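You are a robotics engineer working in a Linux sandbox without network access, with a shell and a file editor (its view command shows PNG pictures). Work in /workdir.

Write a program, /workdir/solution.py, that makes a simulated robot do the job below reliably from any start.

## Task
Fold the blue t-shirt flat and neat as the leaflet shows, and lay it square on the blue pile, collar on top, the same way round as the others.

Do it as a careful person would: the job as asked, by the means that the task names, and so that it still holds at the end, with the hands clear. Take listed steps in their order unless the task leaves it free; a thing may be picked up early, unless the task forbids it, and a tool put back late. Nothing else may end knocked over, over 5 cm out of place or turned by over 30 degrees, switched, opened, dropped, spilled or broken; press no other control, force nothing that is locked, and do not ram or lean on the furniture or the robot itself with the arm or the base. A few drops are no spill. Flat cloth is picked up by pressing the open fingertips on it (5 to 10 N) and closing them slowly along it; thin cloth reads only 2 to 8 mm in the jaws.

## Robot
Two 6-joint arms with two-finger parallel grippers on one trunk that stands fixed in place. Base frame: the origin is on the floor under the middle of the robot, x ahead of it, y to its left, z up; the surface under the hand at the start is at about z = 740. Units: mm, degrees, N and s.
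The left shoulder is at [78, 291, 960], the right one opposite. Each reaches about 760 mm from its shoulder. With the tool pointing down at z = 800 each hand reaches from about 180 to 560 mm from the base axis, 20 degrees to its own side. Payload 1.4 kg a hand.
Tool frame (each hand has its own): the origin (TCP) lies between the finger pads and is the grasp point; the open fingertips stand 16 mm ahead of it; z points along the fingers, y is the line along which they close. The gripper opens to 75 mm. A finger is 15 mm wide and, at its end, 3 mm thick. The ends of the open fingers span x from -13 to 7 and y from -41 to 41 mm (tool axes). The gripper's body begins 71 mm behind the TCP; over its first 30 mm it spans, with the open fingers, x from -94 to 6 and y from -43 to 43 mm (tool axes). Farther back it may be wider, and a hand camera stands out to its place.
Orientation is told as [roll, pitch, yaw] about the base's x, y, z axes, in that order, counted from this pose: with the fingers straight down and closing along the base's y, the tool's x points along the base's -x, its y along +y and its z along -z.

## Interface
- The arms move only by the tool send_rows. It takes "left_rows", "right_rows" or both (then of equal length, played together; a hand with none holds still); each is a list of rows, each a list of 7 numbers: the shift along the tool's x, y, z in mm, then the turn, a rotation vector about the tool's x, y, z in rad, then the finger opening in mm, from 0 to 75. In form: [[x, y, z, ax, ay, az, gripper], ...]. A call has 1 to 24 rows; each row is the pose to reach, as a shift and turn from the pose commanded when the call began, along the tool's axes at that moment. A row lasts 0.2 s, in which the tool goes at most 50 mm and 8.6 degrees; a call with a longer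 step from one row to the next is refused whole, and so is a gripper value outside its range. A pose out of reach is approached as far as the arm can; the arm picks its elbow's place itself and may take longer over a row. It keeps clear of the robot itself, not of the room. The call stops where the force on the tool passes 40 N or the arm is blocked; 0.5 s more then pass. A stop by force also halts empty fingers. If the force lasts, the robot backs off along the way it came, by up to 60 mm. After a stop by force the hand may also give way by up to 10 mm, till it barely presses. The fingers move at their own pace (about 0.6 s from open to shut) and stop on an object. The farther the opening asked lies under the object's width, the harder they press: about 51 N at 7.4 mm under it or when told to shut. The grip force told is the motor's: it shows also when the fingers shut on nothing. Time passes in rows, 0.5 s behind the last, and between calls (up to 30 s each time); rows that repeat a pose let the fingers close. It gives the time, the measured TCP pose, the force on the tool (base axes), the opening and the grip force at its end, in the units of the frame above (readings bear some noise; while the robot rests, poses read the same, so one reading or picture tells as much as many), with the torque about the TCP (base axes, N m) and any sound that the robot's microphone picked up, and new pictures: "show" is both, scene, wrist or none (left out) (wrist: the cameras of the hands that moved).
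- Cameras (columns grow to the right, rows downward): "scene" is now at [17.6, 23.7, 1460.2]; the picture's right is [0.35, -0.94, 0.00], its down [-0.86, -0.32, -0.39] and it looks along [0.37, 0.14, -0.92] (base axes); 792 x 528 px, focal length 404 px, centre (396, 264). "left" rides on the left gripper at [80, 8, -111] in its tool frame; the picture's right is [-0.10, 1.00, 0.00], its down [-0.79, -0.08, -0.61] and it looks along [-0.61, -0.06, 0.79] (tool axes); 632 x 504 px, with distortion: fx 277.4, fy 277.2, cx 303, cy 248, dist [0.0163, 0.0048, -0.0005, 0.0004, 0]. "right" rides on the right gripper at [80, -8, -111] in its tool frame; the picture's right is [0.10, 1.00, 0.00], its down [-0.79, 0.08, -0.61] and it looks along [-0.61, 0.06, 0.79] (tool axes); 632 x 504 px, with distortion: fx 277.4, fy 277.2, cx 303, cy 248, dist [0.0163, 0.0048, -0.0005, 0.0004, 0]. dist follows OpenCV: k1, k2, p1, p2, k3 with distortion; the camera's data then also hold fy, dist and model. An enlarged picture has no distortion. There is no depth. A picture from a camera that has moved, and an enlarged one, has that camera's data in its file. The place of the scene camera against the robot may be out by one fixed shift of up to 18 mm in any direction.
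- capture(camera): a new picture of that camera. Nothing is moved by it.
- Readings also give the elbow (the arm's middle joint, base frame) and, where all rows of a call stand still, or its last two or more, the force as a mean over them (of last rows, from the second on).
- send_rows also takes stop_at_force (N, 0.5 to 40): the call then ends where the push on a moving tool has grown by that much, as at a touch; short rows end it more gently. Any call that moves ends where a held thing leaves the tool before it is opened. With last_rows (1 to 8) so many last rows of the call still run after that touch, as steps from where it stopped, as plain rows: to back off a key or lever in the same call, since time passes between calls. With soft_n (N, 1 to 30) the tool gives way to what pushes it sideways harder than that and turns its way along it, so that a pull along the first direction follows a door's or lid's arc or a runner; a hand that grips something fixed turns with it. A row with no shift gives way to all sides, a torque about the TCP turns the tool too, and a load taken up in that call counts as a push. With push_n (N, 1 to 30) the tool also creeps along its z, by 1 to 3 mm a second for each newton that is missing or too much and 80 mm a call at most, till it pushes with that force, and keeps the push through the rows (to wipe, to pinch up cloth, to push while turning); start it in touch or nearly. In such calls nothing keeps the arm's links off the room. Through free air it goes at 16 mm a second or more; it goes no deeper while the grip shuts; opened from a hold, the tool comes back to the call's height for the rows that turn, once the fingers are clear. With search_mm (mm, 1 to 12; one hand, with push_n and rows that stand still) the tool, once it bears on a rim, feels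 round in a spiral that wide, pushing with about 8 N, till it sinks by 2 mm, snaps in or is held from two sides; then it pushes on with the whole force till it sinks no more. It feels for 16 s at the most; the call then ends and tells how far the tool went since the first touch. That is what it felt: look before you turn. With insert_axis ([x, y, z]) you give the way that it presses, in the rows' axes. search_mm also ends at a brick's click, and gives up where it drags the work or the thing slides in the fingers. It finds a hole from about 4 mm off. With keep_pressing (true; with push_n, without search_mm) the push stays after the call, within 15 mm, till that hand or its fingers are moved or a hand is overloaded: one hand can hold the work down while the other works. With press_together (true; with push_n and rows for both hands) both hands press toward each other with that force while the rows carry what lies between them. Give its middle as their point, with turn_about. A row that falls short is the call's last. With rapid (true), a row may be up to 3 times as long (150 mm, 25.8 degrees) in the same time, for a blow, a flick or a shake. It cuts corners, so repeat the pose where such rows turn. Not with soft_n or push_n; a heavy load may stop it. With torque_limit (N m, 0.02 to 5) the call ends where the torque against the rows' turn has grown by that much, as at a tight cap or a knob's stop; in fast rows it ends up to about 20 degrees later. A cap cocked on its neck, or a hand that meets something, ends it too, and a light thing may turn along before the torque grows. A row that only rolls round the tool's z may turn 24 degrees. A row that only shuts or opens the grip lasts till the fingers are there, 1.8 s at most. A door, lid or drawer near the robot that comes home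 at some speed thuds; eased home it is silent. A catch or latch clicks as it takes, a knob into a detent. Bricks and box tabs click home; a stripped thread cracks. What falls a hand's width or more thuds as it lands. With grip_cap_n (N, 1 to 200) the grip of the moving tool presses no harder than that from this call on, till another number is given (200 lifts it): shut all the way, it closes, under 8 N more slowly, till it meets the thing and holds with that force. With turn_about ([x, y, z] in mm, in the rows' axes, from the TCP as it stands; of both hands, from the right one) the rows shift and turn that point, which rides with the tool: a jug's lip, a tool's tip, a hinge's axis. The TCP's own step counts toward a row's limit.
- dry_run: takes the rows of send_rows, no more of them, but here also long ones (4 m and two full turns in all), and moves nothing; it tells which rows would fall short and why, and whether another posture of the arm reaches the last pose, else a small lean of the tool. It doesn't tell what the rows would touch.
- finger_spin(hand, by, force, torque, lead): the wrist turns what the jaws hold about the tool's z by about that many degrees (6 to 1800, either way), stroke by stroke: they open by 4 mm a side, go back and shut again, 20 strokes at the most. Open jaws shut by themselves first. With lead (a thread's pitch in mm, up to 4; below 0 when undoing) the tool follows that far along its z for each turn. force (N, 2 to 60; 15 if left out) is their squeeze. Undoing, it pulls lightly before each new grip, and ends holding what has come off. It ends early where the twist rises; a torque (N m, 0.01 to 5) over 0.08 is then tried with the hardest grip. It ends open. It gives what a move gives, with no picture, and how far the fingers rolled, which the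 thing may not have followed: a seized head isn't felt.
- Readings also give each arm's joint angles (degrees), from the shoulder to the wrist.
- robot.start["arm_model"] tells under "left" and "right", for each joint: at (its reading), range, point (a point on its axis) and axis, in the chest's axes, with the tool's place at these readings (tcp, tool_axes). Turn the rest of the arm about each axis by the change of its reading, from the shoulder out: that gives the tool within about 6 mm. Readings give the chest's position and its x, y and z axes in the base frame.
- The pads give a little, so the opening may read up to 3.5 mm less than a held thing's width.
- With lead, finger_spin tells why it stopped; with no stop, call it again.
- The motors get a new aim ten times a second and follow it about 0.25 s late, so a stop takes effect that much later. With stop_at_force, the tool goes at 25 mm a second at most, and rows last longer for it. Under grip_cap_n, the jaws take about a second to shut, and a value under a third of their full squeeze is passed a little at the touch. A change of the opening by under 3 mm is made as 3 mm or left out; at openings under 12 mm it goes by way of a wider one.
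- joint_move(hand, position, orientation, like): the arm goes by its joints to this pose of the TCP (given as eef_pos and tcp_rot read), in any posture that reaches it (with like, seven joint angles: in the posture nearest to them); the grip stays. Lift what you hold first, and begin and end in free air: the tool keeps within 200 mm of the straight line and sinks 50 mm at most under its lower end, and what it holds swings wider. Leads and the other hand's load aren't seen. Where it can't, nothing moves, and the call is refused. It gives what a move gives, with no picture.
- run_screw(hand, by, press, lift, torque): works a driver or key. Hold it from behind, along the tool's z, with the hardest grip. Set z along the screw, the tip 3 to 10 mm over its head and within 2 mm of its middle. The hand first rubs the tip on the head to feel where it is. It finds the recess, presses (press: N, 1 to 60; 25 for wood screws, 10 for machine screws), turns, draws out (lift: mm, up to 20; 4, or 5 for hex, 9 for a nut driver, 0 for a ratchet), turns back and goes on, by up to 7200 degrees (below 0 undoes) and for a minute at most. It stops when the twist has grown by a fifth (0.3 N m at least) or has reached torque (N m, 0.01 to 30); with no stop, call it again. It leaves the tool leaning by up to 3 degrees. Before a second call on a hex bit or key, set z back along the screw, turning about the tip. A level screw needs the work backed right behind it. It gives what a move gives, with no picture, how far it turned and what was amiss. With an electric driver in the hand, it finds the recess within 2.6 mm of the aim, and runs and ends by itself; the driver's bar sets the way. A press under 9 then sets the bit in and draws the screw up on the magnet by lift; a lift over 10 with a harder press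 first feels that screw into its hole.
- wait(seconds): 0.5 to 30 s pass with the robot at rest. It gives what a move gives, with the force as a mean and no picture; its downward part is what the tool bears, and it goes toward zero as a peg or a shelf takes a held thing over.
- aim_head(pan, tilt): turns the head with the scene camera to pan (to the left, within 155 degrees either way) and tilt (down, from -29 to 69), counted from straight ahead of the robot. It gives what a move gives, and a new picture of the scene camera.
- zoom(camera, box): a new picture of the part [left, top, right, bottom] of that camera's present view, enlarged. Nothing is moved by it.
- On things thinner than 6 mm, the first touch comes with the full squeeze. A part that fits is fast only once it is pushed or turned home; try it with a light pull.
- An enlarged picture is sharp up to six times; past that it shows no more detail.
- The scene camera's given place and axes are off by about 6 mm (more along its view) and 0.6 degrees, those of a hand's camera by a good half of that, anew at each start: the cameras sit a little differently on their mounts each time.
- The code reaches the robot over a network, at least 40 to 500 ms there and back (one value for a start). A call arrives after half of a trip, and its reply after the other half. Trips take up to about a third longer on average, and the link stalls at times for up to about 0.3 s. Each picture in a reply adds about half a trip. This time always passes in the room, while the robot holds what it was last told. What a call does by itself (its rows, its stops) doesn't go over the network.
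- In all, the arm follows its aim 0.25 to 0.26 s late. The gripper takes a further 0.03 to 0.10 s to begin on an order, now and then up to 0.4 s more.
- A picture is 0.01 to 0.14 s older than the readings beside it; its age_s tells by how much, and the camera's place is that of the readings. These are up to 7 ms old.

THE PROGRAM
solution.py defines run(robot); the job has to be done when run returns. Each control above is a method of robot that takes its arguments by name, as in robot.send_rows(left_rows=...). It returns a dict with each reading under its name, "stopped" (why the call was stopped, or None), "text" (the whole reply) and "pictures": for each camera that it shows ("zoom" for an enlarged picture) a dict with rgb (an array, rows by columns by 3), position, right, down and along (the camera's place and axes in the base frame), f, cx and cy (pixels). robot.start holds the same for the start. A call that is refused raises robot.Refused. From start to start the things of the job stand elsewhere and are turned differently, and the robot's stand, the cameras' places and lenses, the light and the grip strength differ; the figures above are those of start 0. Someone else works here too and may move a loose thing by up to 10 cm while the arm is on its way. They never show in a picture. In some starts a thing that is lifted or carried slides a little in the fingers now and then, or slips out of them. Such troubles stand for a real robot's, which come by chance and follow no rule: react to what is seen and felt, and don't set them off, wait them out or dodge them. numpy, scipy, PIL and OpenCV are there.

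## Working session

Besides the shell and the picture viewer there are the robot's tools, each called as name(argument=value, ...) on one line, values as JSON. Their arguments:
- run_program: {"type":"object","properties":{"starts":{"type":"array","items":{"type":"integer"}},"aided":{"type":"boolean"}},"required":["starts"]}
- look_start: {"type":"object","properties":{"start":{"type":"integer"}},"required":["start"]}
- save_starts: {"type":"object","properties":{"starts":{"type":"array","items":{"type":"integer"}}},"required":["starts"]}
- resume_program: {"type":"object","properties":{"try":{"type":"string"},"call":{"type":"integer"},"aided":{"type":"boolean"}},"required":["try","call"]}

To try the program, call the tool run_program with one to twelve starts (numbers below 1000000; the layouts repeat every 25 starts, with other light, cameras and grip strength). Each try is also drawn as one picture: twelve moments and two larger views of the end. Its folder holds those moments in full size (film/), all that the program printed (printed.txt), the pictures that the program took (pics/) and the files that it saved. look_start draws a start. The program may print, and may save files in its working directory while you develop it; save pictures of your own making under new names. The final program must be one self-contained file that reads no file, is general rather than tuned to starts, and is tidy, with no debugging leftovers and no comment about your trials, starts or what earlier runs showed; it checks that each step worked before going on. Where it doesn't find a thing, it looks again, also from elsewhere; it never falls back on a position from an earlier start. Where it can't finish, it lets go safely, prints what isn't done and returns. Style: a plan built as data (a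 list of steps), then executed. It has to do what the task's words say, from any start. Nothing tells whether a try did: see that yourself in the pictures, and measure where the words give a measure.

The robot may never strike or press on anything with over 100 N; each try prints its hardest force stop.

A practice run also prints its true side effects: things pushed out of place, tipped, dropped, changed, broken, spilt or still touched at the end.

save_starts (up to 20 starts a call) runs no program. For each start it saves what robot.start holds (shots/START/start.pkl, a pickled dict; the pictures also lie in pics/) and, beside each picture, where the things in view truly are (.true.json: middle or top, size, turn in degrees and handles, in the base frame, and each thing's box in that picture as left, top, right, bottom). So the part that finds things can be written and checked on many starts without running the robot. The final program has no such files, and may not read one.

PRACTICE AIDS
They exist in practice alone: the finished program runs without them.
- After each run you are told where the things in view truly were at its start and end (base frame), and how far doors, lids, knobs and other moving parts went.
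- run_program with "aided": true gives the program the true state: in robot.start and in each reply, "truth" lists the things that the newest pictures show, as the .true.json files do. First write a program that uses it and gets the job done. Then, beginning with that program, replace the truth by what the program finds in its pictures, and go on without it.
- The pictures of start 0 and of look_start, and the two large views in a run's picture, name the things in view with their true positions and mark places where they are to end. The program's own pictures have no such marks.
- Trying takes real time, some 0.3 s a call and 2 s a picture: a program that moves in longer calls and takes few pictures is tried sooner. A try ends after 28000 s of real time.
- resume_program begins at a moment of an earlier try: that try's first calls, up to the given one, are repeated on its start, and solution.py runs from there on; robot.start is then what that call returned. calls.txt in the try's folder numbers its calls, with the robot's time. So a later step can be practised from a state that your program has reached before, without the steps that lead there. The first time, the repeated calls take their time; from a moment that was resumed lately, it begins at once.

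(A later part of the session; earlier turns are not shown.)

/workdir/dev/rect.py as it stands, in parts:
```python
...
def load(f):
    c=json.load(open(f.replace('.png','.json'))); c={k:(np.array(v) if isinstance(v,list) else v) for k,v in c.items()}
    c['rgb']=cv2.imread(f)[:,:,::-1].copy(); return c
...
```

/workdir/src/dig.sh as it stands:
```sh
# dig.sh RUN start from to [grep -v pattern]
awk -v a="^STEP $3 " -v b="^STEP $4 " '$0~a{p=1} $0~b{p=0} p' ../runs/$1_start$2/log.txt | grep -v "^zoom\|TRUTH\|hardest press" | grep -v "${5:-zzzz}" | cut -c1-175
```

View /workdir/pics/m.png

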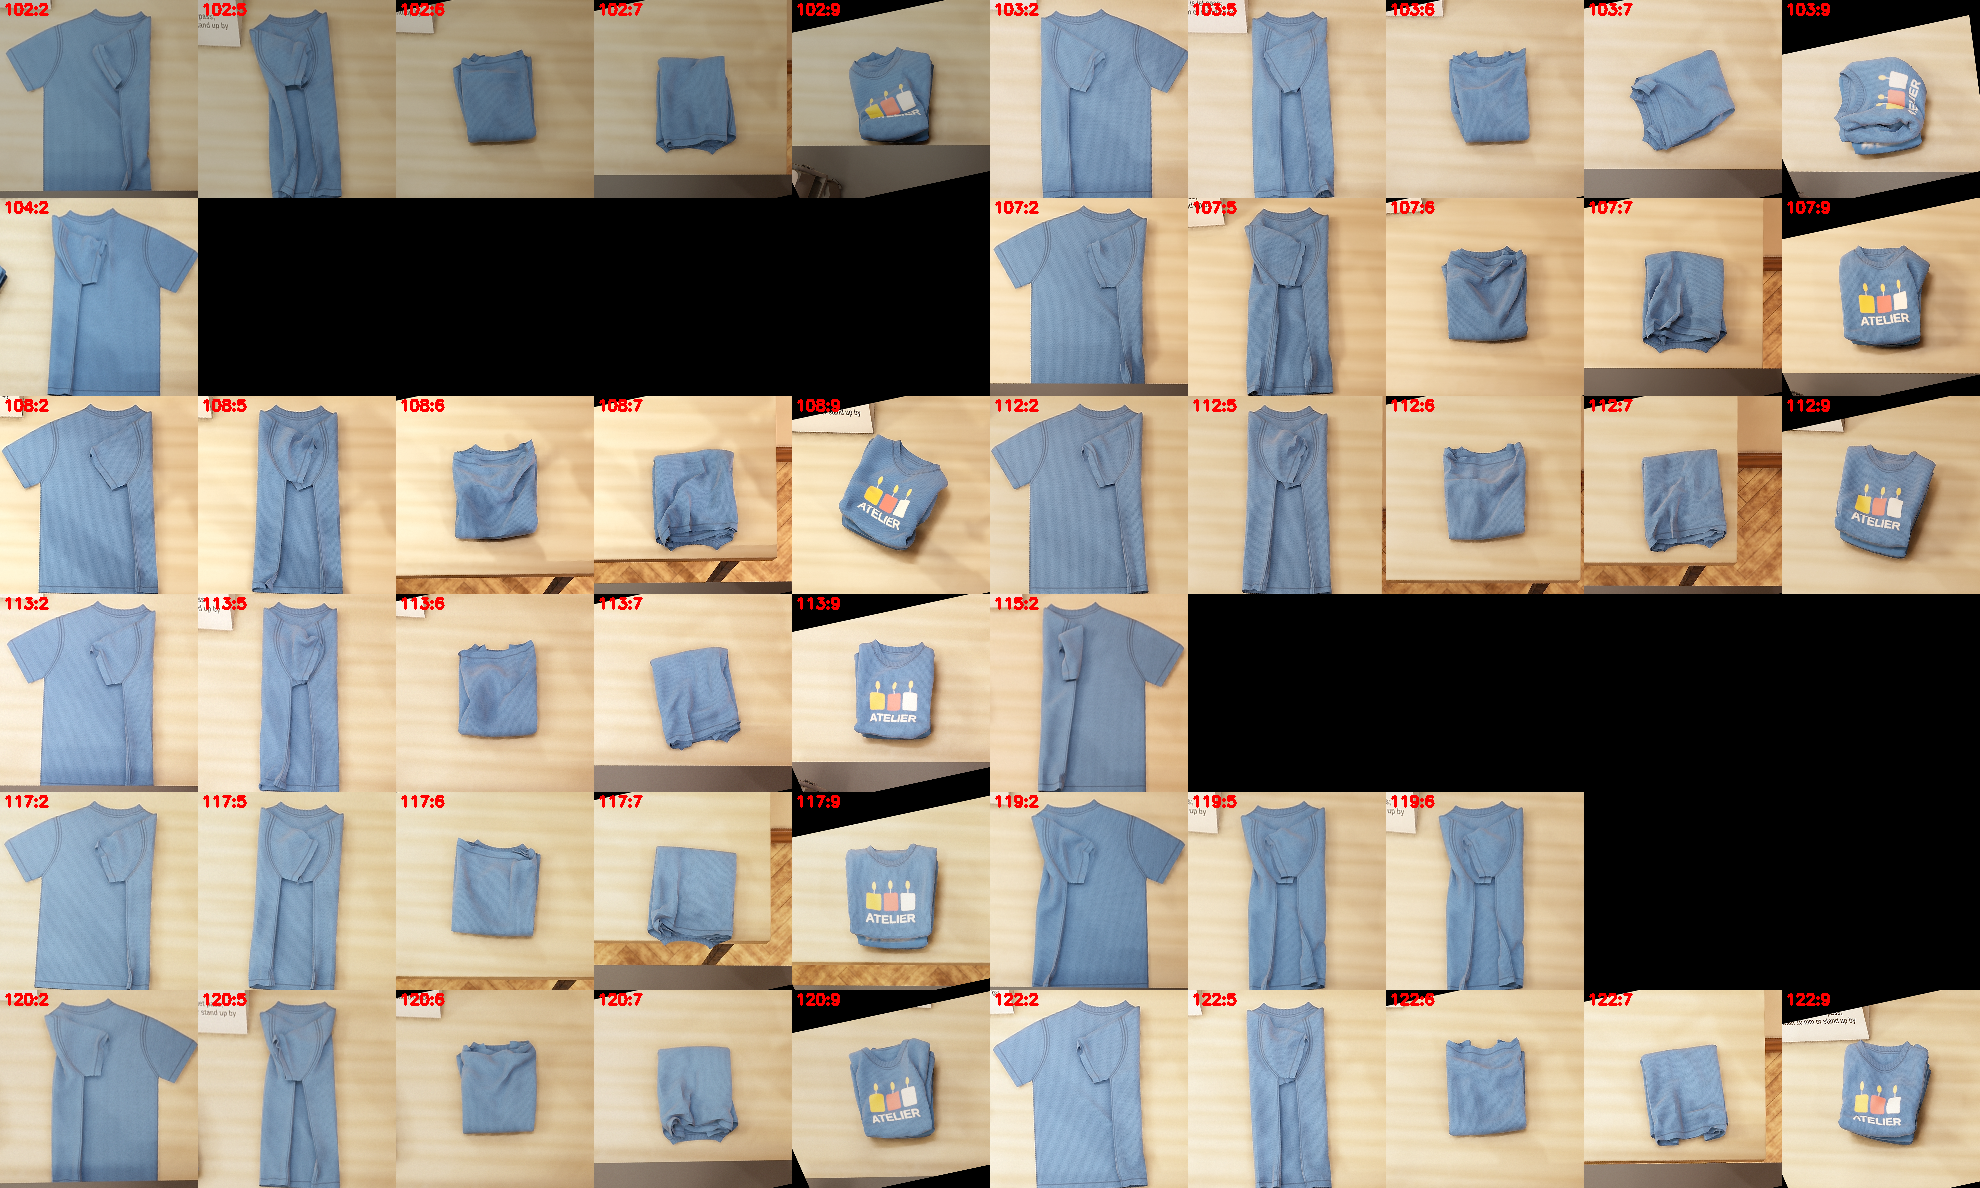

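```bash
cd /workdir/src; for d in ../runs/040_start*; do echo -n "${d##*start} "; grep "^strip" $d/log.txt | tail -1 | sed 's/.*off//' | tr -d '.' | cut -c1-110; done; echo; bash dig.sh 040 119 6 7 "^course\|^  t=" | head -8; echo; bash dig.sh 040 103 7 8 "^course"; echo;  bash dig.sh 040 102 9 10 "^course" | tail -32
```

```text
102  -381 094 [164 167 166 166 163 162 160 158 155 154 159 166 170 176 181]
103  -346 091 [186 189 189 187 187 185 184 183 181 179 175 175 173 174 172]
104 107  204 092 [201 200 195 190 189 188 187 186 185 181 175 173 175 181 187]
108  -214 089 [206 202 199 197 196 194 192 191 189 187 187 186 184 184 183]
112  295 091 [203 200 198 195 194 192 189 186 184 183 183 183 184 183 183]
113  -30 09 [184 185 185 184 181 178 177 177 177 176 172 174 173 173 172]
115 117  -291 09 [202 199 198 195 193 194 193 194 193 194 192 193 195 194 195]
119  59 076 [181 180 179 179 181 181 181 178 173 171 167 174 181 188 194]
120  -217 084 [184 183 181 178 176 174 171 167 164 161 156 150 150 156 161]
122  -528 089 [175 173 174 175 175 176 176 177 177 176 175 176 178 178 178]

STEP 6 fold the hem to the collar call 49 t 96.8
sighted left [ 1. -5.  0.] 0.47 h 3
sighted right [ 0. 20.  0.] 0.07 h 3
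RETRY the cloth's edge is not where it was seen
strip Spot((236.6,-44.3),0.6) length 429.6 off 7.82 0.76 [181. 180. 179. 179. 181. 182. 181. 178. 173. 171. 167. 174. 181. 188. 194.]
AGAIN fold the hem to the collar
sighted left [ 3. -5.  0.] 0.47 h 3
sighted right [0. 0. 0.] 0.0 h 3

STEP 7 turn the packet round call 93 t 135.5
twirl right 190.32 first -70.0 room 15.0
  t=139.4 r aim [430.4  -7.6 814. ] err [1.4 0.6 0.5] ori [-70.  -0.   0.] F [-1.2, -1.1, -0.5] gap 74.9
  t=140.4 r aim [430.4  -7.6 754. ] err [0.5 1.4 2.3] ori [-70.  -0.   0.] F [-1.2, -0.6, 2.3] gap 74.9
  t=141.1 r aim [430.4  -7.6 750.9] err [-0.4  0.7  1.7] ori [-70.  -0.   0.] F [-0.4, 0.0, 2.2] gap 74.9
  t=141.9 r aim [430.4  -7.6 747.7] err [-1.   0.7  2.3] ori [-70.  -0.   0.] F [0.4, 0.7, 2.8] gap 74.9
  t=142.7 r aim [430.4  -7.6 746.1] err [-1.3  0.7  3. ] ori [-70.  -0.   0.] F [0.8, -0.6, 3.5] gap 74.9
  t=143.4 r aim [430.4  -7.6 744.6] err [-1.   1.   3.1] ori [-70.  -0.   0.] F [-1.1, -1.0, 5.1] gap 74.9
  t=148.8 r aim [356.2 -69.8 744.6] err [10.6 10.4  4.1] ori [106.   2.  -3.] F [0.1, 3.7, 9.2] gap 74.6
  t=149.9 r aim [350.  -75.  744.6] err [10.2  9.7  4.1] ori [121.   1.  -3.] F [0.7, 2.0, 8.7] gap 74.6
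  t=151.3 r aim [350.  -75.  814.6] err [-0.  -0.8  0.1] ori [120.  -0.   0.] F [0.6, -1.0, -0.4] gap 74.9
  t=156.7 r aim [ 148.2 -518.9  960.1] err [-0.3 -0.3  0. ] ori [-53.  -0.  -0.] F [-0.2, 1.4, 0.0] gap 74.9
  t=157.5 r aim [ 130. -520.  965.] err [ 0.1 -0.2 -0.8] ori [-60.   0.  -0.] F [1.1, 0.3, -0.1] gap 74.9
packet Spot((345.1,-16.8),221.9) length 186.0 [196. 208. 216. 212. 209. 207. 205. 206. 214. 217. 196.]
AGAIN turn the packet round
twirl right -51.86 first 30.0 room 15.0
  t=161.3 r aim [345.1 -16.8 814. ] err [-2.5 -0.2  0.7] ori [30. -0.  0.] F [-2.0, -1.6, 0.5] gap 74.9
  t=162.2 r aim [345.1 -16.8 754. ] err [-1.2 -0.7  1.6] ori [30.  0.  0.] F [-0.7, 0.0, 1.8] gap 74.9
  t=163.0 r aim [345.1 -16.8 751.3] err [-1.4 -0.6  1.5] ori [30. -0.  0.] F [-2.6, -1.1, 2.7] gap 74.9
  t=163.8 r aim [345.1 -16.8 750. ] err [-1.  -0.9  1.9] ori [30. -0.  0.] F [-0.8, 0.3, 3.1] gap 74.9
  t=164.6 r aim [345.1 -16.8 748.6] err [-1.  -0.7  2.9] ori [30. -0.  0.] F [-1.8, -0.8, 5.0] gap 74.9
  t=166.6 r aim [350.  -75.  748.6] err [4.9 5.6 3.2] ori [-22.   0.   2.] F [1.7, 1.5, 5.3] gap 74.6
  t=167.9 r aim [350.  -75.  818.6] err [-1.6 -0.5 -0.5] ori [-22.  -0.   0.] F [0.8, 0.3, -0.9] gap 74.9
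  t=171.2 r aim [ 130. -520.  965.] err [-0.  -1.1  1.7] ori [-60.   0.  -0.] F [-0.5, 1.9, -0.4] gap 74.9
packet Spot((339.2,-71.2),194.9) length 181.0 [193. 207. 213. 213. 210. 208. 198. 206. 212. 217. 214.]

  t=202.2 r aim [ 445.  -146.3  757. ] err [-0.7  1.1  1.5] ori [90. 29. 10.] F [-1.1, -1.4, 1.4] gap 44.0
  t=203.1 l aim [429.1 -45.8 751.3] err [-0.6 -0.5  1.9] ori [-82.  20.  -8.] F [1.0, -0.2, 6.8] gap 43.7
  t=203.1 r aim [ 445.  -146.3  754.2] err [-0.6  0.6  1.6] ori [90. 29. 10.] F [0.6, -0.4, 1.2] gap 44.0
  t=204.0 r aim [ 445.  -146.3  751.5] err [-0.7  0.5  1.7] ori [90. 29. 10.] F [0.0, -0.5, 1.8] gap 44.0
  t=204.9 r aim [ 445.  -146.3  748.7] err [-0.9  0.4  2.4] ori [90. 29. 10.] F [0.0, -0.7, 3.1] gap 44.0
  t=205.8 r aim [ 445.  -146.3  747.3] err [-0.5  0.4  2.7] ori [90. 29. 10.] F [-1.5, -0.3, 3.1] gap 44.0
  t=206.8 r aim [ 445.  -146.3  745.9] err [-1.1  1.2  3.7] ori [90. 29. 10.] F [0.3, -0.1, 4.3] gap 44.0
  t=207.7 r aim [ 445.  -146.3  744.6] err [-1.5  1.7  3.8] ori [90. 29. 10.] F [1.8, -0.3, 7.0] gap 44.0
sighted left [  0. -13.   0.] 0.44 h 8.91
sighted right [6. 2. 0.] 0.38 h 2.86
  t=209.2 l aim [429.1 -45.8 773.3] err [-3.1 -1.2 -2. ] ori [-82.  20.  -9.] F [0.7, 0.3, -0.7] gap 25.1
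  t=210.7 l aim [428.1 -41.8 761.4] err [-2.2 -0.8  0.7] ori [-81.  20.  -9.] F [-0.7, 0.0, 0.7] gap 44.0
  t=211.7 l aim [428.1 -41.8 758.1] err [-1.9 -0.8  0.2] ori [-81.  20.  -9.] F [-0.4, 0.3, 0.5] gap 44.0
  t=212.7 l aim [428.1 -41.8 754.7] err [-1.1 -0.6  1.2] ori [-81.  20.  -8.] F [-1.2, 0.9, 1.6] gap 44.0
  t=213.7 l aim [428.1 -41.8 751.4] err [-0.8 -0.6  2.4] ori [-81.  20.  -9.] F [-1.4, 2.5, 5.8] gap 44.0
  t=216.3 l aim [406.2 -43.8 748.3] err [ 7.7 -4.2  5.5] ori [-82.  21.  -7.] F [3.2, -0.3, 9.3] gap 7.8
  t=216.3 r aim [ 423.1 -148.3  741.5] err [4.4 4.7 7.7] ori [91. 30.  9.] F [3.8, -2.9, 14.3] gap 8.1
  t=221.8 l aim [420.9 223.4 982. ] err [-3.4 -1.1 -0.3] ori [-92.  19.  10.] F [-1.0, 0.0, -2.1] gap 7.8
  t=221.8 r aim [427.9 118.4 982. ] err [-1.9  2.3 -1.4] ori [ 96.  30. -11.] F [-2.1, -2.6, -0.3] gap 7.4
pile Spot((295.4,175.3),0.5) 0.87
  t=226.0 l aim [215.9 221.6 804. ] err [ 2.3 -3.   4.4] ori [-93.  20.  11.] F [-1.0, 1.8, 5.0] gap 7.8
  t=226.0 r aim [222.9 116.6 804. ] err [1.9 4.4 2.6] ori [ 97.  30. -12.] F [0.8, -0.8, 2.3] gap 7.4
  t=226.9 l aim [215.9 221.6 804. ] err [ 2.1 -2.8  4.2] ori [-93.  20.  11.] F [0.6, 1.8, 4.8] gap 7.8
  t=226.9 r aim [222.9 116.6 804. ] err [1.9 4.5 2.5] ori [ 97.  30. -12.] F [1.4, -2.2, 1.5] gap 7.4
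  t=228.9 l aim [213.9 220.5 808.9] err [0. 0. 0.] ori [-93.  19.  11.] F [-0.7, 1.9, 0.7] gap 29.8
  t=228.9 r aim [222.  118.2 806.1] err [0. 0. 0.] ori [ 96.  29. -12.] F [-0.1, -1.5, 0.0] gap 30.4
> stopped in row 4 (left hand): the arm was blocked (arm near the robot's body); the commanded pose is now the measured one
  t=230.4 l aim [213.9 220.5 863.9] err [-0.  -2.  -1.8] ori [-93.  19.  11.] F [0.3, 0.5, -1.2] gap 29.8
  t=230.4 r aim [222.  118.2 861.1] err [-0.6  1.1 -1. ] ori [ 98.  44. -15.] F [0.6, 1.8, 0.6] gap 30.4
  t=235.9 l aim [130. 520. 965.] err [ 0.1 -0.6  0.1] ori [60. -0. -0.] F [-0.7, -1.8, -0.6] gap 29.8
  t=235.9 r aim [ 130. -520.  965.] err [ 2.8 -2.1 -3.1] ori [-60.  -0.   0.] F [0.1, -1.2, 0.1] gap 30.4
on pile [-2.7 18.7] 22.62 0.79
```

```bash
cd /workdir/src; for s in 108 122; do bash dig.sh 040 $s 11 12 "^course" | head -24; done; grep -h "^slide" ../runs/040_start*/log.txt | grep "side 90" | cut -c1-150; python3 - <<'E'
import pickle
s=pickle.load(open('/workdir/shots/4/start.pkl','rb'))
for h in('left','right'): print([j['range'] for j in s['arm_model'][h]['joints']] if 'joints' in s['arm_model'][h] else s['arm_model'][h])
E
```

```text
STEP 11 slide the pile back to its place call 162 t 248.6
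slide Spot((531.6,164.3),-22.9) Spot((516.1,468.3),29.1) side 90 skew -0.18 offset -42.69 lean 0 spin 0 roll -10 room 15
  t=253.6 l aim [512.8  10.5 851. ] err [ 0.9 -1.5 -1.1] ori [ 67.   0. -10.] F [1.6, -1.8, -0.6] gap 74.9
pile Spot((531.6,164.3),-23.2) 0.61
  t=255.6 l aim [512.8  10.5 754.5] err [-0.7  1.6  1.5] ori [ 67.   0. -10.] F [-0.6, -0.5, 2.0] gap 74.9
  t=256.5 l aim [512.8  10.5 752.8] err [-0.7  1.6  1.3] ori [ 67.   0. -10.] F [-0.1, -0.7, 2.6] gap 74.9
  t=257.4 l aim [512.8  10.5 751. ] err [-0.7  1.6  2.3] ori [ 67.   0. -10.] F [0.1, -0.1, 3.2] gap 74.9
  t=258.2 l aim [512.8  10.5 749.3] err [-0.8  1.5  2.7] ori [ 67.   0. -10.] F [-1.3, 0.5, 4.4] gap 74.9
  t=263.9 l aim [611.5 355.  755.9] err [ 0.4 -4.2  5.5] ori [112.  -1. -10.] F [3.3, -1.1, 2.9] gap 74.9
  t=265.2 l aim [602.5 400.8 755.9] err [ 1.9 -4.8  5.7] ori [119.  -1. -10.] F [3.2, -0.6, 0.4] gap 74.9
  t=266.9 l aim [614.2 379.9 851. ] err [-0.5  1.1 -1. ] ori [119.   0. -10.] F [1.7, 1.4, -0.5] gap 74.9
  t=270.0 l aim [130. 520. 965.] err [-1.2 -1.5  3.3] ori [60.  1.  1.] F [1.4, 2.0, 0.6] gap 74.9
pile Spot((555.4,521.3),-4.7) 0.73
home [60.2 27.2] -33.82
AGAIN slide the pile back to its place
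slide Spot((555.4,521.3),-4.7) Spot((516.1,468.3),29.1) side -180 skew 41.19 offset -37.0 lean 0 spin 0 roll -15 room -254
FAILED slide the pile back to its place the hand has no room to slide the pile
  t=271.9 l aim [130. 520. 965.] err [-0.7 -2.6  4. ] ori [60.  0.  0.] F [-0.9, -1.4, 0.4] gap 30.0
  t=271.9 r aim [ 130. -520.  965.] err [-0.1  2.  -0.1] ori [-60.   0.   0.] F [0.0, 0.1, 0.0] gap 29.6
STEP 11 slide the pile back to its place call 113 t 184.1
slide Spot((491.0,180.7),-9.6) Spot((450.8,443.6),25.6) side 90 skew 0.7 offset -34.46 lean 0 spin 0 roll 0 room 13
  t=188.6 l aim [500.  28. 851.] err [-1.   0.3  0.5] ori [80. -0. -0.] F [0.6, -0.1, -0.3] gap 75.0
pile Spot((491.0,179.4),-11.6) 0.58
  t=190.5 l aim [500.  28. 748.] err [-0.6  0.1  1.8] ori [80. -0. -0.] F [0.5, 0.4, 1.7] gap 75.0
  t=191.3 l aim [500.   28.  746.3] err [-0.3  0.   2.1] ori [80. -0. -0.] F [-0.2, -0.2, 1.4] gap 75.0
  t=192.0 l aim [500.   28.  742.8] err [-0.2  0.   2.8] ori [80. -0. -0.] F [0.3, 0.9, 2.7] gap 75.0
  t=192.8 l aim [500.   28.  741.1] err [-0.3 -0.1  3.3] ori [80. -0. -0.] F [-1.1, -0.9, 3.3] gap 75.0
  t=193.6 l aim [500.   28.  739.4] err [ 0.1 -0.6  4.1] ori [80. -0. -0.] F [-1.5, 0.6, 5.3] gap 75.0
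  t=198.7 l aim [525.6 367.4 747.5] err [  5.  -12.6   5.9] ori [116.  -4.   0.] F [3.3, -2.1, 5.2] gap 75.0
  t=200.3 l aim [535.9 345.8 851. ] err [-0.5 -0.8 -0.6] ori [116.  -0.   0.] F [-0.1, -0.1, -0.8] gap 75.0
  t=203.1 l aim [130. 520. 965.] err [0.5 0.9 0.6] ori [60. -0. -0.] F [-0.2, 1.3, 1.3] gap 75.0
pile Spot((432.6,466.9),33.2) 0.73
home [-6.4 28.9] 7.56
AGAIN slide the pile back to its place
slide Spot((432.6,466.9),33.2) Spot((450.8,443.6),25.6) side -90 skew 8.66 offset 49.9 lean 10 spin 180 roll 0 room 19
  t=205.8 l aim [392.9 618.9 851. ] err [-0.2 -1.7 -0.2] ori [123. -10.   0.] F [-2.2, -2.5, 0.8] gap 75.0
pile Spot((433.7,466.0),32.7) 0.74
  t=207.8 l aim [392.9 618.9 750.3] err [-0.5  0.   6.4] ori [123. -10.   0.] F [-0.5, 0.1, 9.5] gap 75.0
RETRY the fingers came down on something beside the pile
  t=209.4 l aim [392.9 618.9 750.3] err [-2.1 -3.   6.4] ori [124. -10.   1.] F [1.7, 0.5, 8.9] gap 30.3
  t=209.4 r aim [ 130. -520.  965.] err [1.3 0.1 0.1] ori [-60.   0.   0.] F [0.6, -0.7, -0.1] gap 29.6
  t=210.7 l aim [392.9 618.9 820.3] err [ 0.1  0.2 -0.5] ori [123. -10.   0.] F [0.6, -0.5, -0.9] gap 30.3
  t=213.1 l aim [130. 520. 965.] err [ 0.5  0.7 -0.3] ori [60.  0. -0.] F [1.0, 1.6, 0.6] gap 30.3
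slide Spot((295.4,175.3),0.5) Spot((348.1,442.0),-20.5) side 90 skew -1.18 offset 21.36 lean 20 spin 180 roll 0 room 16
slide Spot((339.6,180.3),9.4) Spot((370.4,426.1),-23.8) side 90 skew 0.06 offset 33.61 lean 10 spin 180 roll 0 room 21
slide Spot((360.0,180.0),2.1) Spot((350.1,448.3),1.6) side 90 skew 0.26 offset -0.0 lean 10 spin 180 roll 0 room 26
slide Spot((531.6,164.3),-22.9) Spot((516.1,468.3),29.1) side 90 skew -0.18 offset -42.69 lean 0 spin 0 roll -10 room 15
slide Spot((503.2,178.6),-16.2) Spot((460.6,485.3),30.0) side 90 skew 0.97 offset -39.07 lean 10 spin 0 roll -5 room 19
slide Spot((347.0,177.6),2.2) Spot((370.0,428.0),-11.2) side 90 skew -0.76 offset 14.64 lean 10 spin 180 roll 0 room 35
slide Spot((381.4,183.0),0.4) Spot((394.4,413.8),-6.1) side 90 skew -0.37 offset 7.65 lean 10 spin 180 roll 0 room 25
slide Spot((381.4,178.2),4.1) Spot((355.2,311.8),12.8) side 90 skew 2.62 offset -20.33 lean 0 spin 180 roll 0 room 41
slide Spot((491.0,180.7),-9.6) Spot((450.8,443.6),25.6) side 90 skew 0.7 offset -34.46 lean 0 spin 0 roll 0 room 13
{'at': [46.44, 21.92, 0.0, 78.27, 79.41, 90.01, 46.27], 'range': [[-148.0, 173.0], [-88.0, 118.0], [0.0, 0.0], [2.0, 175.0], [-88.0, 88.0], [2.0, 178.0], [-118.0, 118.0]], 'point': [[60.0, 300.0, -40.9], [73.8, 285.5, 0.0], [73.8, 285.5, 0.0], [141.7, 214.1, 244.9], [315.2, 31.6, 260.6], [342.7, 2.6, 186.9], [315.7, 31.1, 151.3]], 'axis': [[0.0, 0.0, -1.0], [0.7247, 0.6891, 0.0], [0.0, 0.0, 0.0], [0.7247, 0.6891, 0.0], [0.7247, 0.6891, 0.0], [0.6891, -0.7247, 0.0068], [-0.0048, 0.0049, 1.0]], 'slides': [False, False, False, False, False, False, False], 'tcp': [272.3, 30.6, 20.1], 'tool_axes': [[-1.0, 0.0031, -0.0048], [0.0031, 1.0, -0.0049], [0.0048, -0.0049, -1.0]]}
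{'at': [14.63, 11.33, 0.0, 89.77, 78.8, 89.83, 14.51], 'range': [[-148.0, 173.0], [-88.0, 118.0], [0.0, 0.0], [2.0, 175.0], [-88.0, 88.0], [2.0, 178.0], [-118.0, 118.0]], 'point': [[60.0, -300.0, -40.9], [79.3, -294.9, 0.0], [79.3, -294.9, 0.0], [129.5, -281.8, 258.9], [373.3, -218.2, 270.6], [411.7, -208.2, 196.6], [373.5, -218.0, 161.3]], 'axis': [[0.0, 0.0, 1.0], [-0.2527, 0.9676, 0.0], [0.0, 0.0, 0.0], [-0.2527, 0.9676, 0.0], [-0.2527, 0.9676, 0.0], [-0.9676, -0.2527, -0.0017], [0.0009, 0.0032, -1.0]], 'slides': [False, False, False, False, False, False, False], 'tcp': [329.6, -217.7, 30.2], 'tool_axes': [[-1.0, -0.0022, -0.0009], [-0.0022, 1.0, 0.0032], [0.0009, 0.0032, -1.0]]}
```

```bash
cd /workdir/src && wc -l *.py && cat a_core.py
```

```text
  321 a_core.py
  251 b_see.py
  595 c_job.py
   47 dev_head.py
   10 ed.py
   44 fake.py
   17 lay.py
    4 lib.py
   16 mk.py
   14 pin.py
   26 row.py
   28 sheet.py
   19 ws2.py
   45 wsee.py
    1 x_dev.py
 1438 total
from collections import namedtuple
from contextlib import suppress
from itertools import cycle

import numpy as np
import cv2
from scipy.spatial.transform import Rotation

HANDS = ("left", "right")
SIDE = {"left": 1, "right": -1}
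OTHER = {"left": "right", "right": "left"}
UP = np.array([0.0, 0.0, 1.0])
DOWN = np.diag([-1.0, 1.0, -1.0])   # tool axes with the fingers straight down
TABLE = 740.0
ROWS = 24                           # in one call
TIP = 16.0                          # fingertips ahead of the TCP


class Failed(Exception):
    """A step could not be done."""


class Missed(Failed):
    """An action went wrong in a way that another look and try may mend."""


def vec(*a):
    return np.array(a, float)


def dot(a, b):
    return (a * b).sum(-1)


def heading(deg):
    return vec(np.cos(np.radians(deg)), np.sin(np.radians(deg)), 0)


def wrap(deg, period=360.0):
    return (deg + period / 2) % period - period / 2


def ori(yaw=0.0, tilt=0.0, spin=0.0):
    """Tool axes: fingers down, spun about themselves, tilted to point ahead, then turned by yaw."""
    a = np.stack(np.broadcast_arrays(yaw, -np.asarray(tilt), spin), -1)
    m = Rotation.from_euler("ZYZ", a.reshape(-1, 3), degrees=True).as_matrix()
    return m.reshape(a.shape[:-1] + (3, 3)) @ DOWN


def turn(axis, deg):
    return Rotation.from_rotvec(np.radians(deg) * np.asarray(axis, float)).as_matrix()


def angle_between(a, b):
    return np.degrees(np.arccos(np.clip(((a * b).sum((-1, -2)) - 1) / 2, -1, 1)))


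def blend(a, b, shares):
    """Orientations on the way from a to b (b may be a stack); the shares come last."""
    w = Rotation.from_matrix((a.T @ b).reshape(-1, 3, 3)).as_rotvec()
    w = w[:, None] * np.asarray(shares, float)[:, None]
    return (a @ Rotation.from_rotvec(w.reshape(-1, 3)).as_matrix()).reshape(b.shape[:-2] + (-1, 3, 3))


def pose_between(poses, place):
    """The (tip, axes, gap) at a place along a list of them."""
    i = min(int(place), len(poses) - 2)
    (p0, r0, g0), (p1, r1, g1), share = poses[i], poses[i + 1], place - i
    return p0 + (p1 - p0) * share, blend(r0, r1, [share])[0], g0 + (g1 - g0) * share


# ---------------------------------------------------------------- the arms' shape

SHOULDER_OUT, UPPER, FORE, FORE_UP, WRIST = 20.0, 264.0, 245.0, 60.0, 74.0
WRIST_IN_TOOL = vec(-44.3, 0, -166.3 - TIP)
CAMERA_IN_TOOL = vec(80, 0, -111 - TIP)
PLATE = (vec(-200, -440, 700), vec(166, 440, 840))      # the stand that carries both arms
HAND_BALLS = np.array([[97, 0, -128, 24], [50, 0, -132, 12], [-15, -22, -102, 24], [-15, 22, -102, 24],
                       [-72, -22, -102, 24], [-72, 22, -102, 24], [-20, -32, -76, 18], [-20, 32, -76, 18],
                       [-44, 0, -141, 36], [-44, 0, -182, 38], [-44, 0, -87, 41], [-10, 0, -40, 14]], float)
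RADII = np.r_[50, 50, 42, 42, 42, 48, 68, 55, 50, 45, 40, 40, 40, 36, 36, HAND_BALLS[:, 3]]
OUTER = slice(8, None)                                  # forearm, wrist and hand; the last two cover the fingers


def arm_base(hand):
    return vec(60, 300 * SIDE[hand], 960)


def posture(hand, tip, axes):
    """Elbow-up solution: joint angles, margin to the joints' ends and balls that cover the arm."""
    tip, x = np.broadcast_arrays(tip, axes[..., 0])
    axes = np.broadcast_to(axes, tip.shape + (3,))
    y, z = axes[..., 1], axes[..., 2]
    base = arm_base(hand)
    wrist = tip + axes @ WRIST_IN_TOOL
    q1 = np.arctan2(wrist[..., 1] - base[1], wrist[..., 0] - base[0])
    out = np.stack([np.cos(q1), np.sin(q1), 0 * q1], -1)
    side = np.cross(UP, out)
    link = z - dot(z, side)[..., None] * side
    link /= np.linalg.norm(link, axis=-1, keepdims=True) + 1e-9
    back = np.cross(link, side)
    shoulder, pitch = base + SHOULDER_OUT * out, wrist - WRIST * link
    far, high = dot(pitch - shoulder, out), (pitch - shoulder)[..., 2]
    span, fore = np.hypot(far, high), np.hypot(FORE, FORE_UP)
    a = np.arctan2(high, far) + np.arccos(np.clip((UPPER**2 + span**2 - fore**2) / (2 * UPPER * span), -1, 1))
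    elbow = shoulder + UPPER * (np.cos(a)[..., None] * out + np.sin(a)[..., None] * UP)
    b = np.arctan2((pitch - elbow)[..., 2], dot(pitch - elbow, out)) - np.arctan2(FORE_UP, FORE)
    q = np.degrees(np.stack([q1, np.pi / 2 - a, a - b, b - np.arctan2(link[..., 2], dot(link, out)),
                             np.arcsin(np.clip(dot(z, side), -1, 1)),
                             np.arctan2(dot(y, back), -dot(x, back))], -1))
    margin = np.minimum((vec(140, 88, 175, 88, 88, 118) - abs(q)).min(-1), (UPPER + fore - span) / 1.5)
    crook = elbow + FORE_UP * (np.cos(b)[..., None] * UP - np.sin(b)[..., None] * out)
    balls = [base - 70 * UP + 0 * out]
    balls += [shoulder + (elbow - shoulder) * t for t in np.linspace(0, 1, 6)]
    balls += [crook + (pitch - crook) * t for t in np.linspace(0, 1, 6)]
    balls += [wrist + 40 * back, wrist + 70 * back]
    on_hand = tip[..., None, :] + np.einsum("...ij,kj->...ki", axes, HAND_BALLS[:, :3])
    return q, margin, np.concatenate([np.stack(balls, -2), on_hand], -2)


def pose_at(hand, q):
    """Fingertip and tool axes at these joint angles."""
    out, side = heading(q[0]), heading(q[0] + 90)
    upper, fore, link = (turn(side, d) @ out for d in (q[1] - 90, q[1] + q[2] - 90, q[1] + q[2] + q[3] - 90))
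    back = np.cross(link, side)
    z = turn(back, q[4]) @ link
    x = turn(z, q[5]) @ -back
    axes = np.stack([x, np.cross(z, x), z], -1)
    wrist = (arm_base(hand) + SHOULDER_OUT * out + UPPER * upper + FORE * fore
             + FORE_UP * np.cross(fore, side) + WRIST * link)
    return wrist - axes @ WRIST_IN_TOOL, axes


def box_gap(points, low, high):
    return np.linalg.norm(np.maximum(np.maximum(low - points, points - high), 0), axis=-1)


def arm_gap(a, b):
    gaps = np.linalg.norm(a[..., :, None, :] - b[..., None, :, :], axis=-1) - RADII[:, None] - RADII
    return gaps.min((-1, -2))


def grid(*ranges):
    return [g.ravel() for g in np.meshgrid(*ranges, indexing="ij")]


class Arms:
    """Moves both hands along fingertip paths that are checked against the robot and the room."""

    def __init__(self, robot):
        self.robot, self.last = robot, robot.start
        self.aim = {h: self.measured(h) for h in HANDS}
        self.gap = {h: min(75.0, self.last[h + "_finger_gap"]) for h in HANDS}
        self.obstacles, self.ground = {}, dict.fromkeys(HANDS, TABLE)

    def measured(self, hand):
        axes = Rotation.from_euler("xyz", self.last[hand + "_tcp_rot"], degrees=True).as_matrix() @ DOWN
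        return np.array(self.last[hand + "_eef_pos"]) + TIP * axes[:, 2], axes

    def balls(self, hand):
        return posture(hand, *self.aim[hand])[2]

    def slack(self, hand, tip, axes):
        """Least room to spare (0 is just enough) to joint ends, stand, table and other things."""
        _, margin, balls = posture(hand, tip, axes)
        outer, radii = balls[..., OUTER, :], RADII[OUTER]
        room = [3 * (margin - 3), (box_gap(outer, *PLATE) - radii).min(-1) - 12,
                (outer[..., 2] - radii)[..., :-2].min(-1) - TABLE - 12]
        for centre, frame, half in self.obstacles.values():
            room.append((box_gap((outer - centre) @ frame, -half, half) - radii)[..., :-2].min(-1) - 10)
        return np.min(room, 0), balls

    def choose(self, hand, tips, options, cost, other=None):
        """Index and spare room of the best run of orientations (one per tip): cheap and roomy."""
        order = np.argsort(cost)
        best = (np.inf, None, None)
        for i in range(0, len(order), 100):
            part = order[i:i + 100]
            if cost[part[0]] >= best[0]:
                break
            room, balls = self.slack(hand, tips[part] if tips.ndim == 3 else tips, options[part])
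            room = room.min(-1)
            if other is not None:
                keep = room > -25
                room[keep] = np.minimum(room[keep], (arm_gap(balls[keep], other).min(-1) - 20) / 2)
            total = cost[part] + 0.6 * np.maximum(18 - room, 0) + 20 * np.maximum(-room, 0)
            best = min(best, (total.min(), part[total.argmin()], room[total.argmin()]), key=lambda b: b[0])
        return best[1:]

    def move(self, paths, step=30.0, hold=0, smooth=False, **options):
        """Play {hand: [(tip, axes, gap), ...]} together; None keeps a value. True if played in full."""
        knots = {h: [(*self.aim[h], self.gap[h])] for h in paths}
        for h, path in paths.items():
            for goal in path:
                knots[h].append(tuple(old if new is None else new for new, old in zip(goal, knots[h][-1])))
        spans = np.max([[max(np.linalg.norm(a[0] - b[0]) / step, angle_between(a[1], b[1]) / 7.5, 0.01)
                         for a, b in zip(k, k[1:])] for k in knots.values()], 0)
        marks = np.r_[0, np.cumsum(spans if smooth else np.ceil(spans - 1e-3))]
        places = np.interp(np.linspace(0, marks[-1], int(np.ceil(marks[-1])) + 1)[1:], marks, np.arange(len(marks)))
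        places = np.r_[places, places[-1:].repeat(hold)]
        ROWS = _D.get("film") or 24  # DEV
        for first in range(0, len(places), ROWS):
            poses = {h: [pose_between(knots[h], place) for place in places[first:first + ROWS]] for h in paths}
            self.last = self.robot.send_rows(**{h + "_rows": [self.row(h, *p) for p in poses[h]] for h in paths}, **options)
            cut_short = self.last["stopped"] or "out of reach" in self.last["text"]
            for h in paths:
                tip, axes, self.gap[h] = poses[h][-1]
                self.aim[h] = (tip, axes)
                if cut_short and np.linalg.norm(self.measured(h)[0] - tip) > 4:
                    self.aim[h] = self.measured(h)
            trace(self, paths)  # DEV
            if self.last["stopped"]:
                return False
        return True

    def row(self, hand, tip, axes, gap):
        tip0, axes0 = self.aim[hand]
        shift = axes0.T @ ((tip - TIP * axes[:, 2]) - (tip0 - TIP * axes0[:, 2]))
        spin = Rotation.from_matrix(axes0.T @ axes).as_rotvec()
        return [*map(float, shift), *map(float, spin), float(np.clip(gap, 0, 75))]

    def shift(self, by, gap=None, **options):
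        return self.move({h: [(self.aim[h][0] + d, None, gap)] for h, d in by.items()}, **options)

    def course(self, tips, wanted, shares=None):
        """Poses along {hand: tips}, in which each tool turns as near to its wanted axes as there is room."""
        turns = np.stack(grid(*[np.arange(-75, 76, 15.0)] * 3), -1)
        turns = turns[np.linalg.norm(turns, axis=1) <= 100]
        hands, poses = list(tips), {}
        balls = {h: None if h in tips else self.balls(h) for h in HANDS}
        for h in hands + hands[:-1]:
            ends = Rotation.from_rotvec(np.radians(turns)).as_matrix() @ wanted[h]
            options = blend(self.aim[h][1], ends, np.linspace(0, 1, len(tips[h]) + 1)[1:] if shares is None else shares)
            i, room = self.choose(h, tips[h], options, np.linalg.norm(turns, axis=1), balls[OTHER[h]])
            log("course", h, turns[i], "room", round(room))  # DEV
            balls[h] = posture(h, tips[h], options[i])[2]
            poses[h] = [(tip, axes, None) for tip, axes in zip(tips[h], options[i])]
        return poses

    def lift(self, hands, height=55.0):
        tips = {h: self.aim[h][0] + np.outer([0.5, 1], height * UP) for h in hands}
        return self.move(self.course(tips, {h: self.aim[h][1] for h in hands}), step=20)

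    def press(self, hands, force=4.5):
        """Lower the fingertips till each hand bears on what lies below, and note the height felt there."""
        free = {h: min(self.last[h + "_force"][2], 1.0) for h in hands}
        stride = {h: np.clip(np.hypot(*(self.aim[h][0] - arm_base(h))[:2]) / 150, 2, 3.5) for h in hands}
        for _ in range(16):
            load = {h: self.last[h + "_force"][2] - free[h] for h in hands}
            steps = {h: -stride[h] * (1 if load[h] < force - 2.5 else 0.5) * UP for h in hands if load[h] < force}
            if not steps:
                for h in hands:
                    self.ground[h] = self.measured(h)[0][2] - self.droop(h, self.gap[h])
                return
            self.shift(steps)
            free.update({h: -np.inf for h in hands if h not in steps})
        raise Failed("the fingertips did not meet the table")

    def droop(self, hand, gap):
        """How far the lowest corner of the fingertips stands under the point between them."""
        x, y, _ = self.aim[hand][1][2]
        return max(13 * x, -7 * x) + abs(y) * gap / 2

    def holds(self, hand, least=0.3):
        return self.gap[hand] == 0 and self.last[hand + "_finger_gap"] > least

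    def routes(self, hand, goal, count=12):
        """Ways to the goal by the joints, straight or by a raised pose, the shortest first."""
        q0, q1 = posture(hand, *self.aim[hand])[0], posture(hand, *goal)[0]
        stations = [[]]
        for reach, height, tilt in ((330, 900, 10), (420, 900, 20), (280, 960, 5), (480, 950, 35)):
            def raised(q, spin):
                tip = (arm_base(hand) + reach * heading(q[0])) * vec(1, 1, 0) + height * UP
                return np.r_[posture(hand, tip, ori(q[0], tilt))[0][:5], spin]
            stations += [[raised((q0 + q1) / 2, (q0[5] + q1[5]) / 2)], [raised(q1, q1[5])], [raised(q0, q0[5])],
                         [raised(q0, q0[5]), raised(q1, q1[5])]]
        found = []
        for via in stations:
            knots = np.array([q0, *via, q1])
            length = np.r_[0, np.cumsum(np.linalg.norm(np.diff(knots, axis=0) * vec(2, 1, 1, .6, .6, .4), axis=1) + 1e-6)]
            at = np.linspace(0, length[-1], count + 1)[1:]
            poses = [pose_at(hand, q) for q in np.stack([np.interp(at, length, k) for k in knots.T], -1)]
            tips, axes = np.array([p[0] for p in poses]), np.array([p[1] for p in poses])
            room, balls = self.slack(hand, tips, axes)
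            floor = min(self.aim[hand][0][2], goal[0][2], TABLE + 110) - 4
            ends = min(self.slack(hand, *self.aim[hand])[0], room[-1], 0)
            found.append((min(room.min() - ends + 3, tips[:, 2].min() - floor, 0), length[-1], poses, balls))
        return sorted(found, key=lambda r: (-r[0], r[1]))

    def travel(self, goals, gap=None, tries=3):
        """Take the hands through free air to {hand: (tip, axes)}, together where that is clear."""
        goals = {h: g for h, g in goals.items()
                 if np.linalg.norm(g[0] - self.aim[h][0]) > 1 or angle_between(g[1], self.aim[h][1]) > 1}
        if not goals:
            return
        ways = {h: self.routes(h, g)[:4] if (g := goals.get(h)) else [(0, 0, None, self.balls(h)[None])]
                for h in HANDS}
        plans = []
        for a in ways["left"]:
            for b in ways["right"]:
                for extra, order, pairs in (
                        (0, [HANDS], [(a[3], b[3])]),
                        (100, [HANDS[:1], HANDS[1:]], [(a[3], self.balls("right")), (a[3][-1], b[3])]),
                        (100, [HANDS[1:], HANDS[:1]], [(self.balls("left"), b[3]), (a[3], b[3][-1])])):
                    room = min(a[0], b[0], *(arm_gap(*p).min() - 15 for p in pairs))
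                    plans.append((-room, a[1] + b[1] + extra, order, {"left": a[2], "right": b[2]}))
        lack, _, order, poses = min(plans, key=lambda p: p[:2])
        if lack > 0 or len(order) > 1: log("travel lack", lack, order)  # DEV
        if lack > 12:
            raise Failed("no clear way for the arms")
        for group in order:
            paths = {h: [(*p, (gap or {}).get(h)) for p in poses[h]] for h in group if h in goals}
            if paths and not self.move(paths, step=48, smooth=True):
                if tries == 1:
                    raise Failed("an arm was stopped on its way")
                self.lift(list(paths), 30)
                return self.travel(goals, gap, tries - 1)
        astray = [h for h in goals if np.linalg.norm(self.measured(h)[0] - goals[h][0]) > 7]
        if astray and tries > 1:
            self.aim.update({h: self.measured(h) for h in astray})
            self.travel(goals, gap, 1)
```

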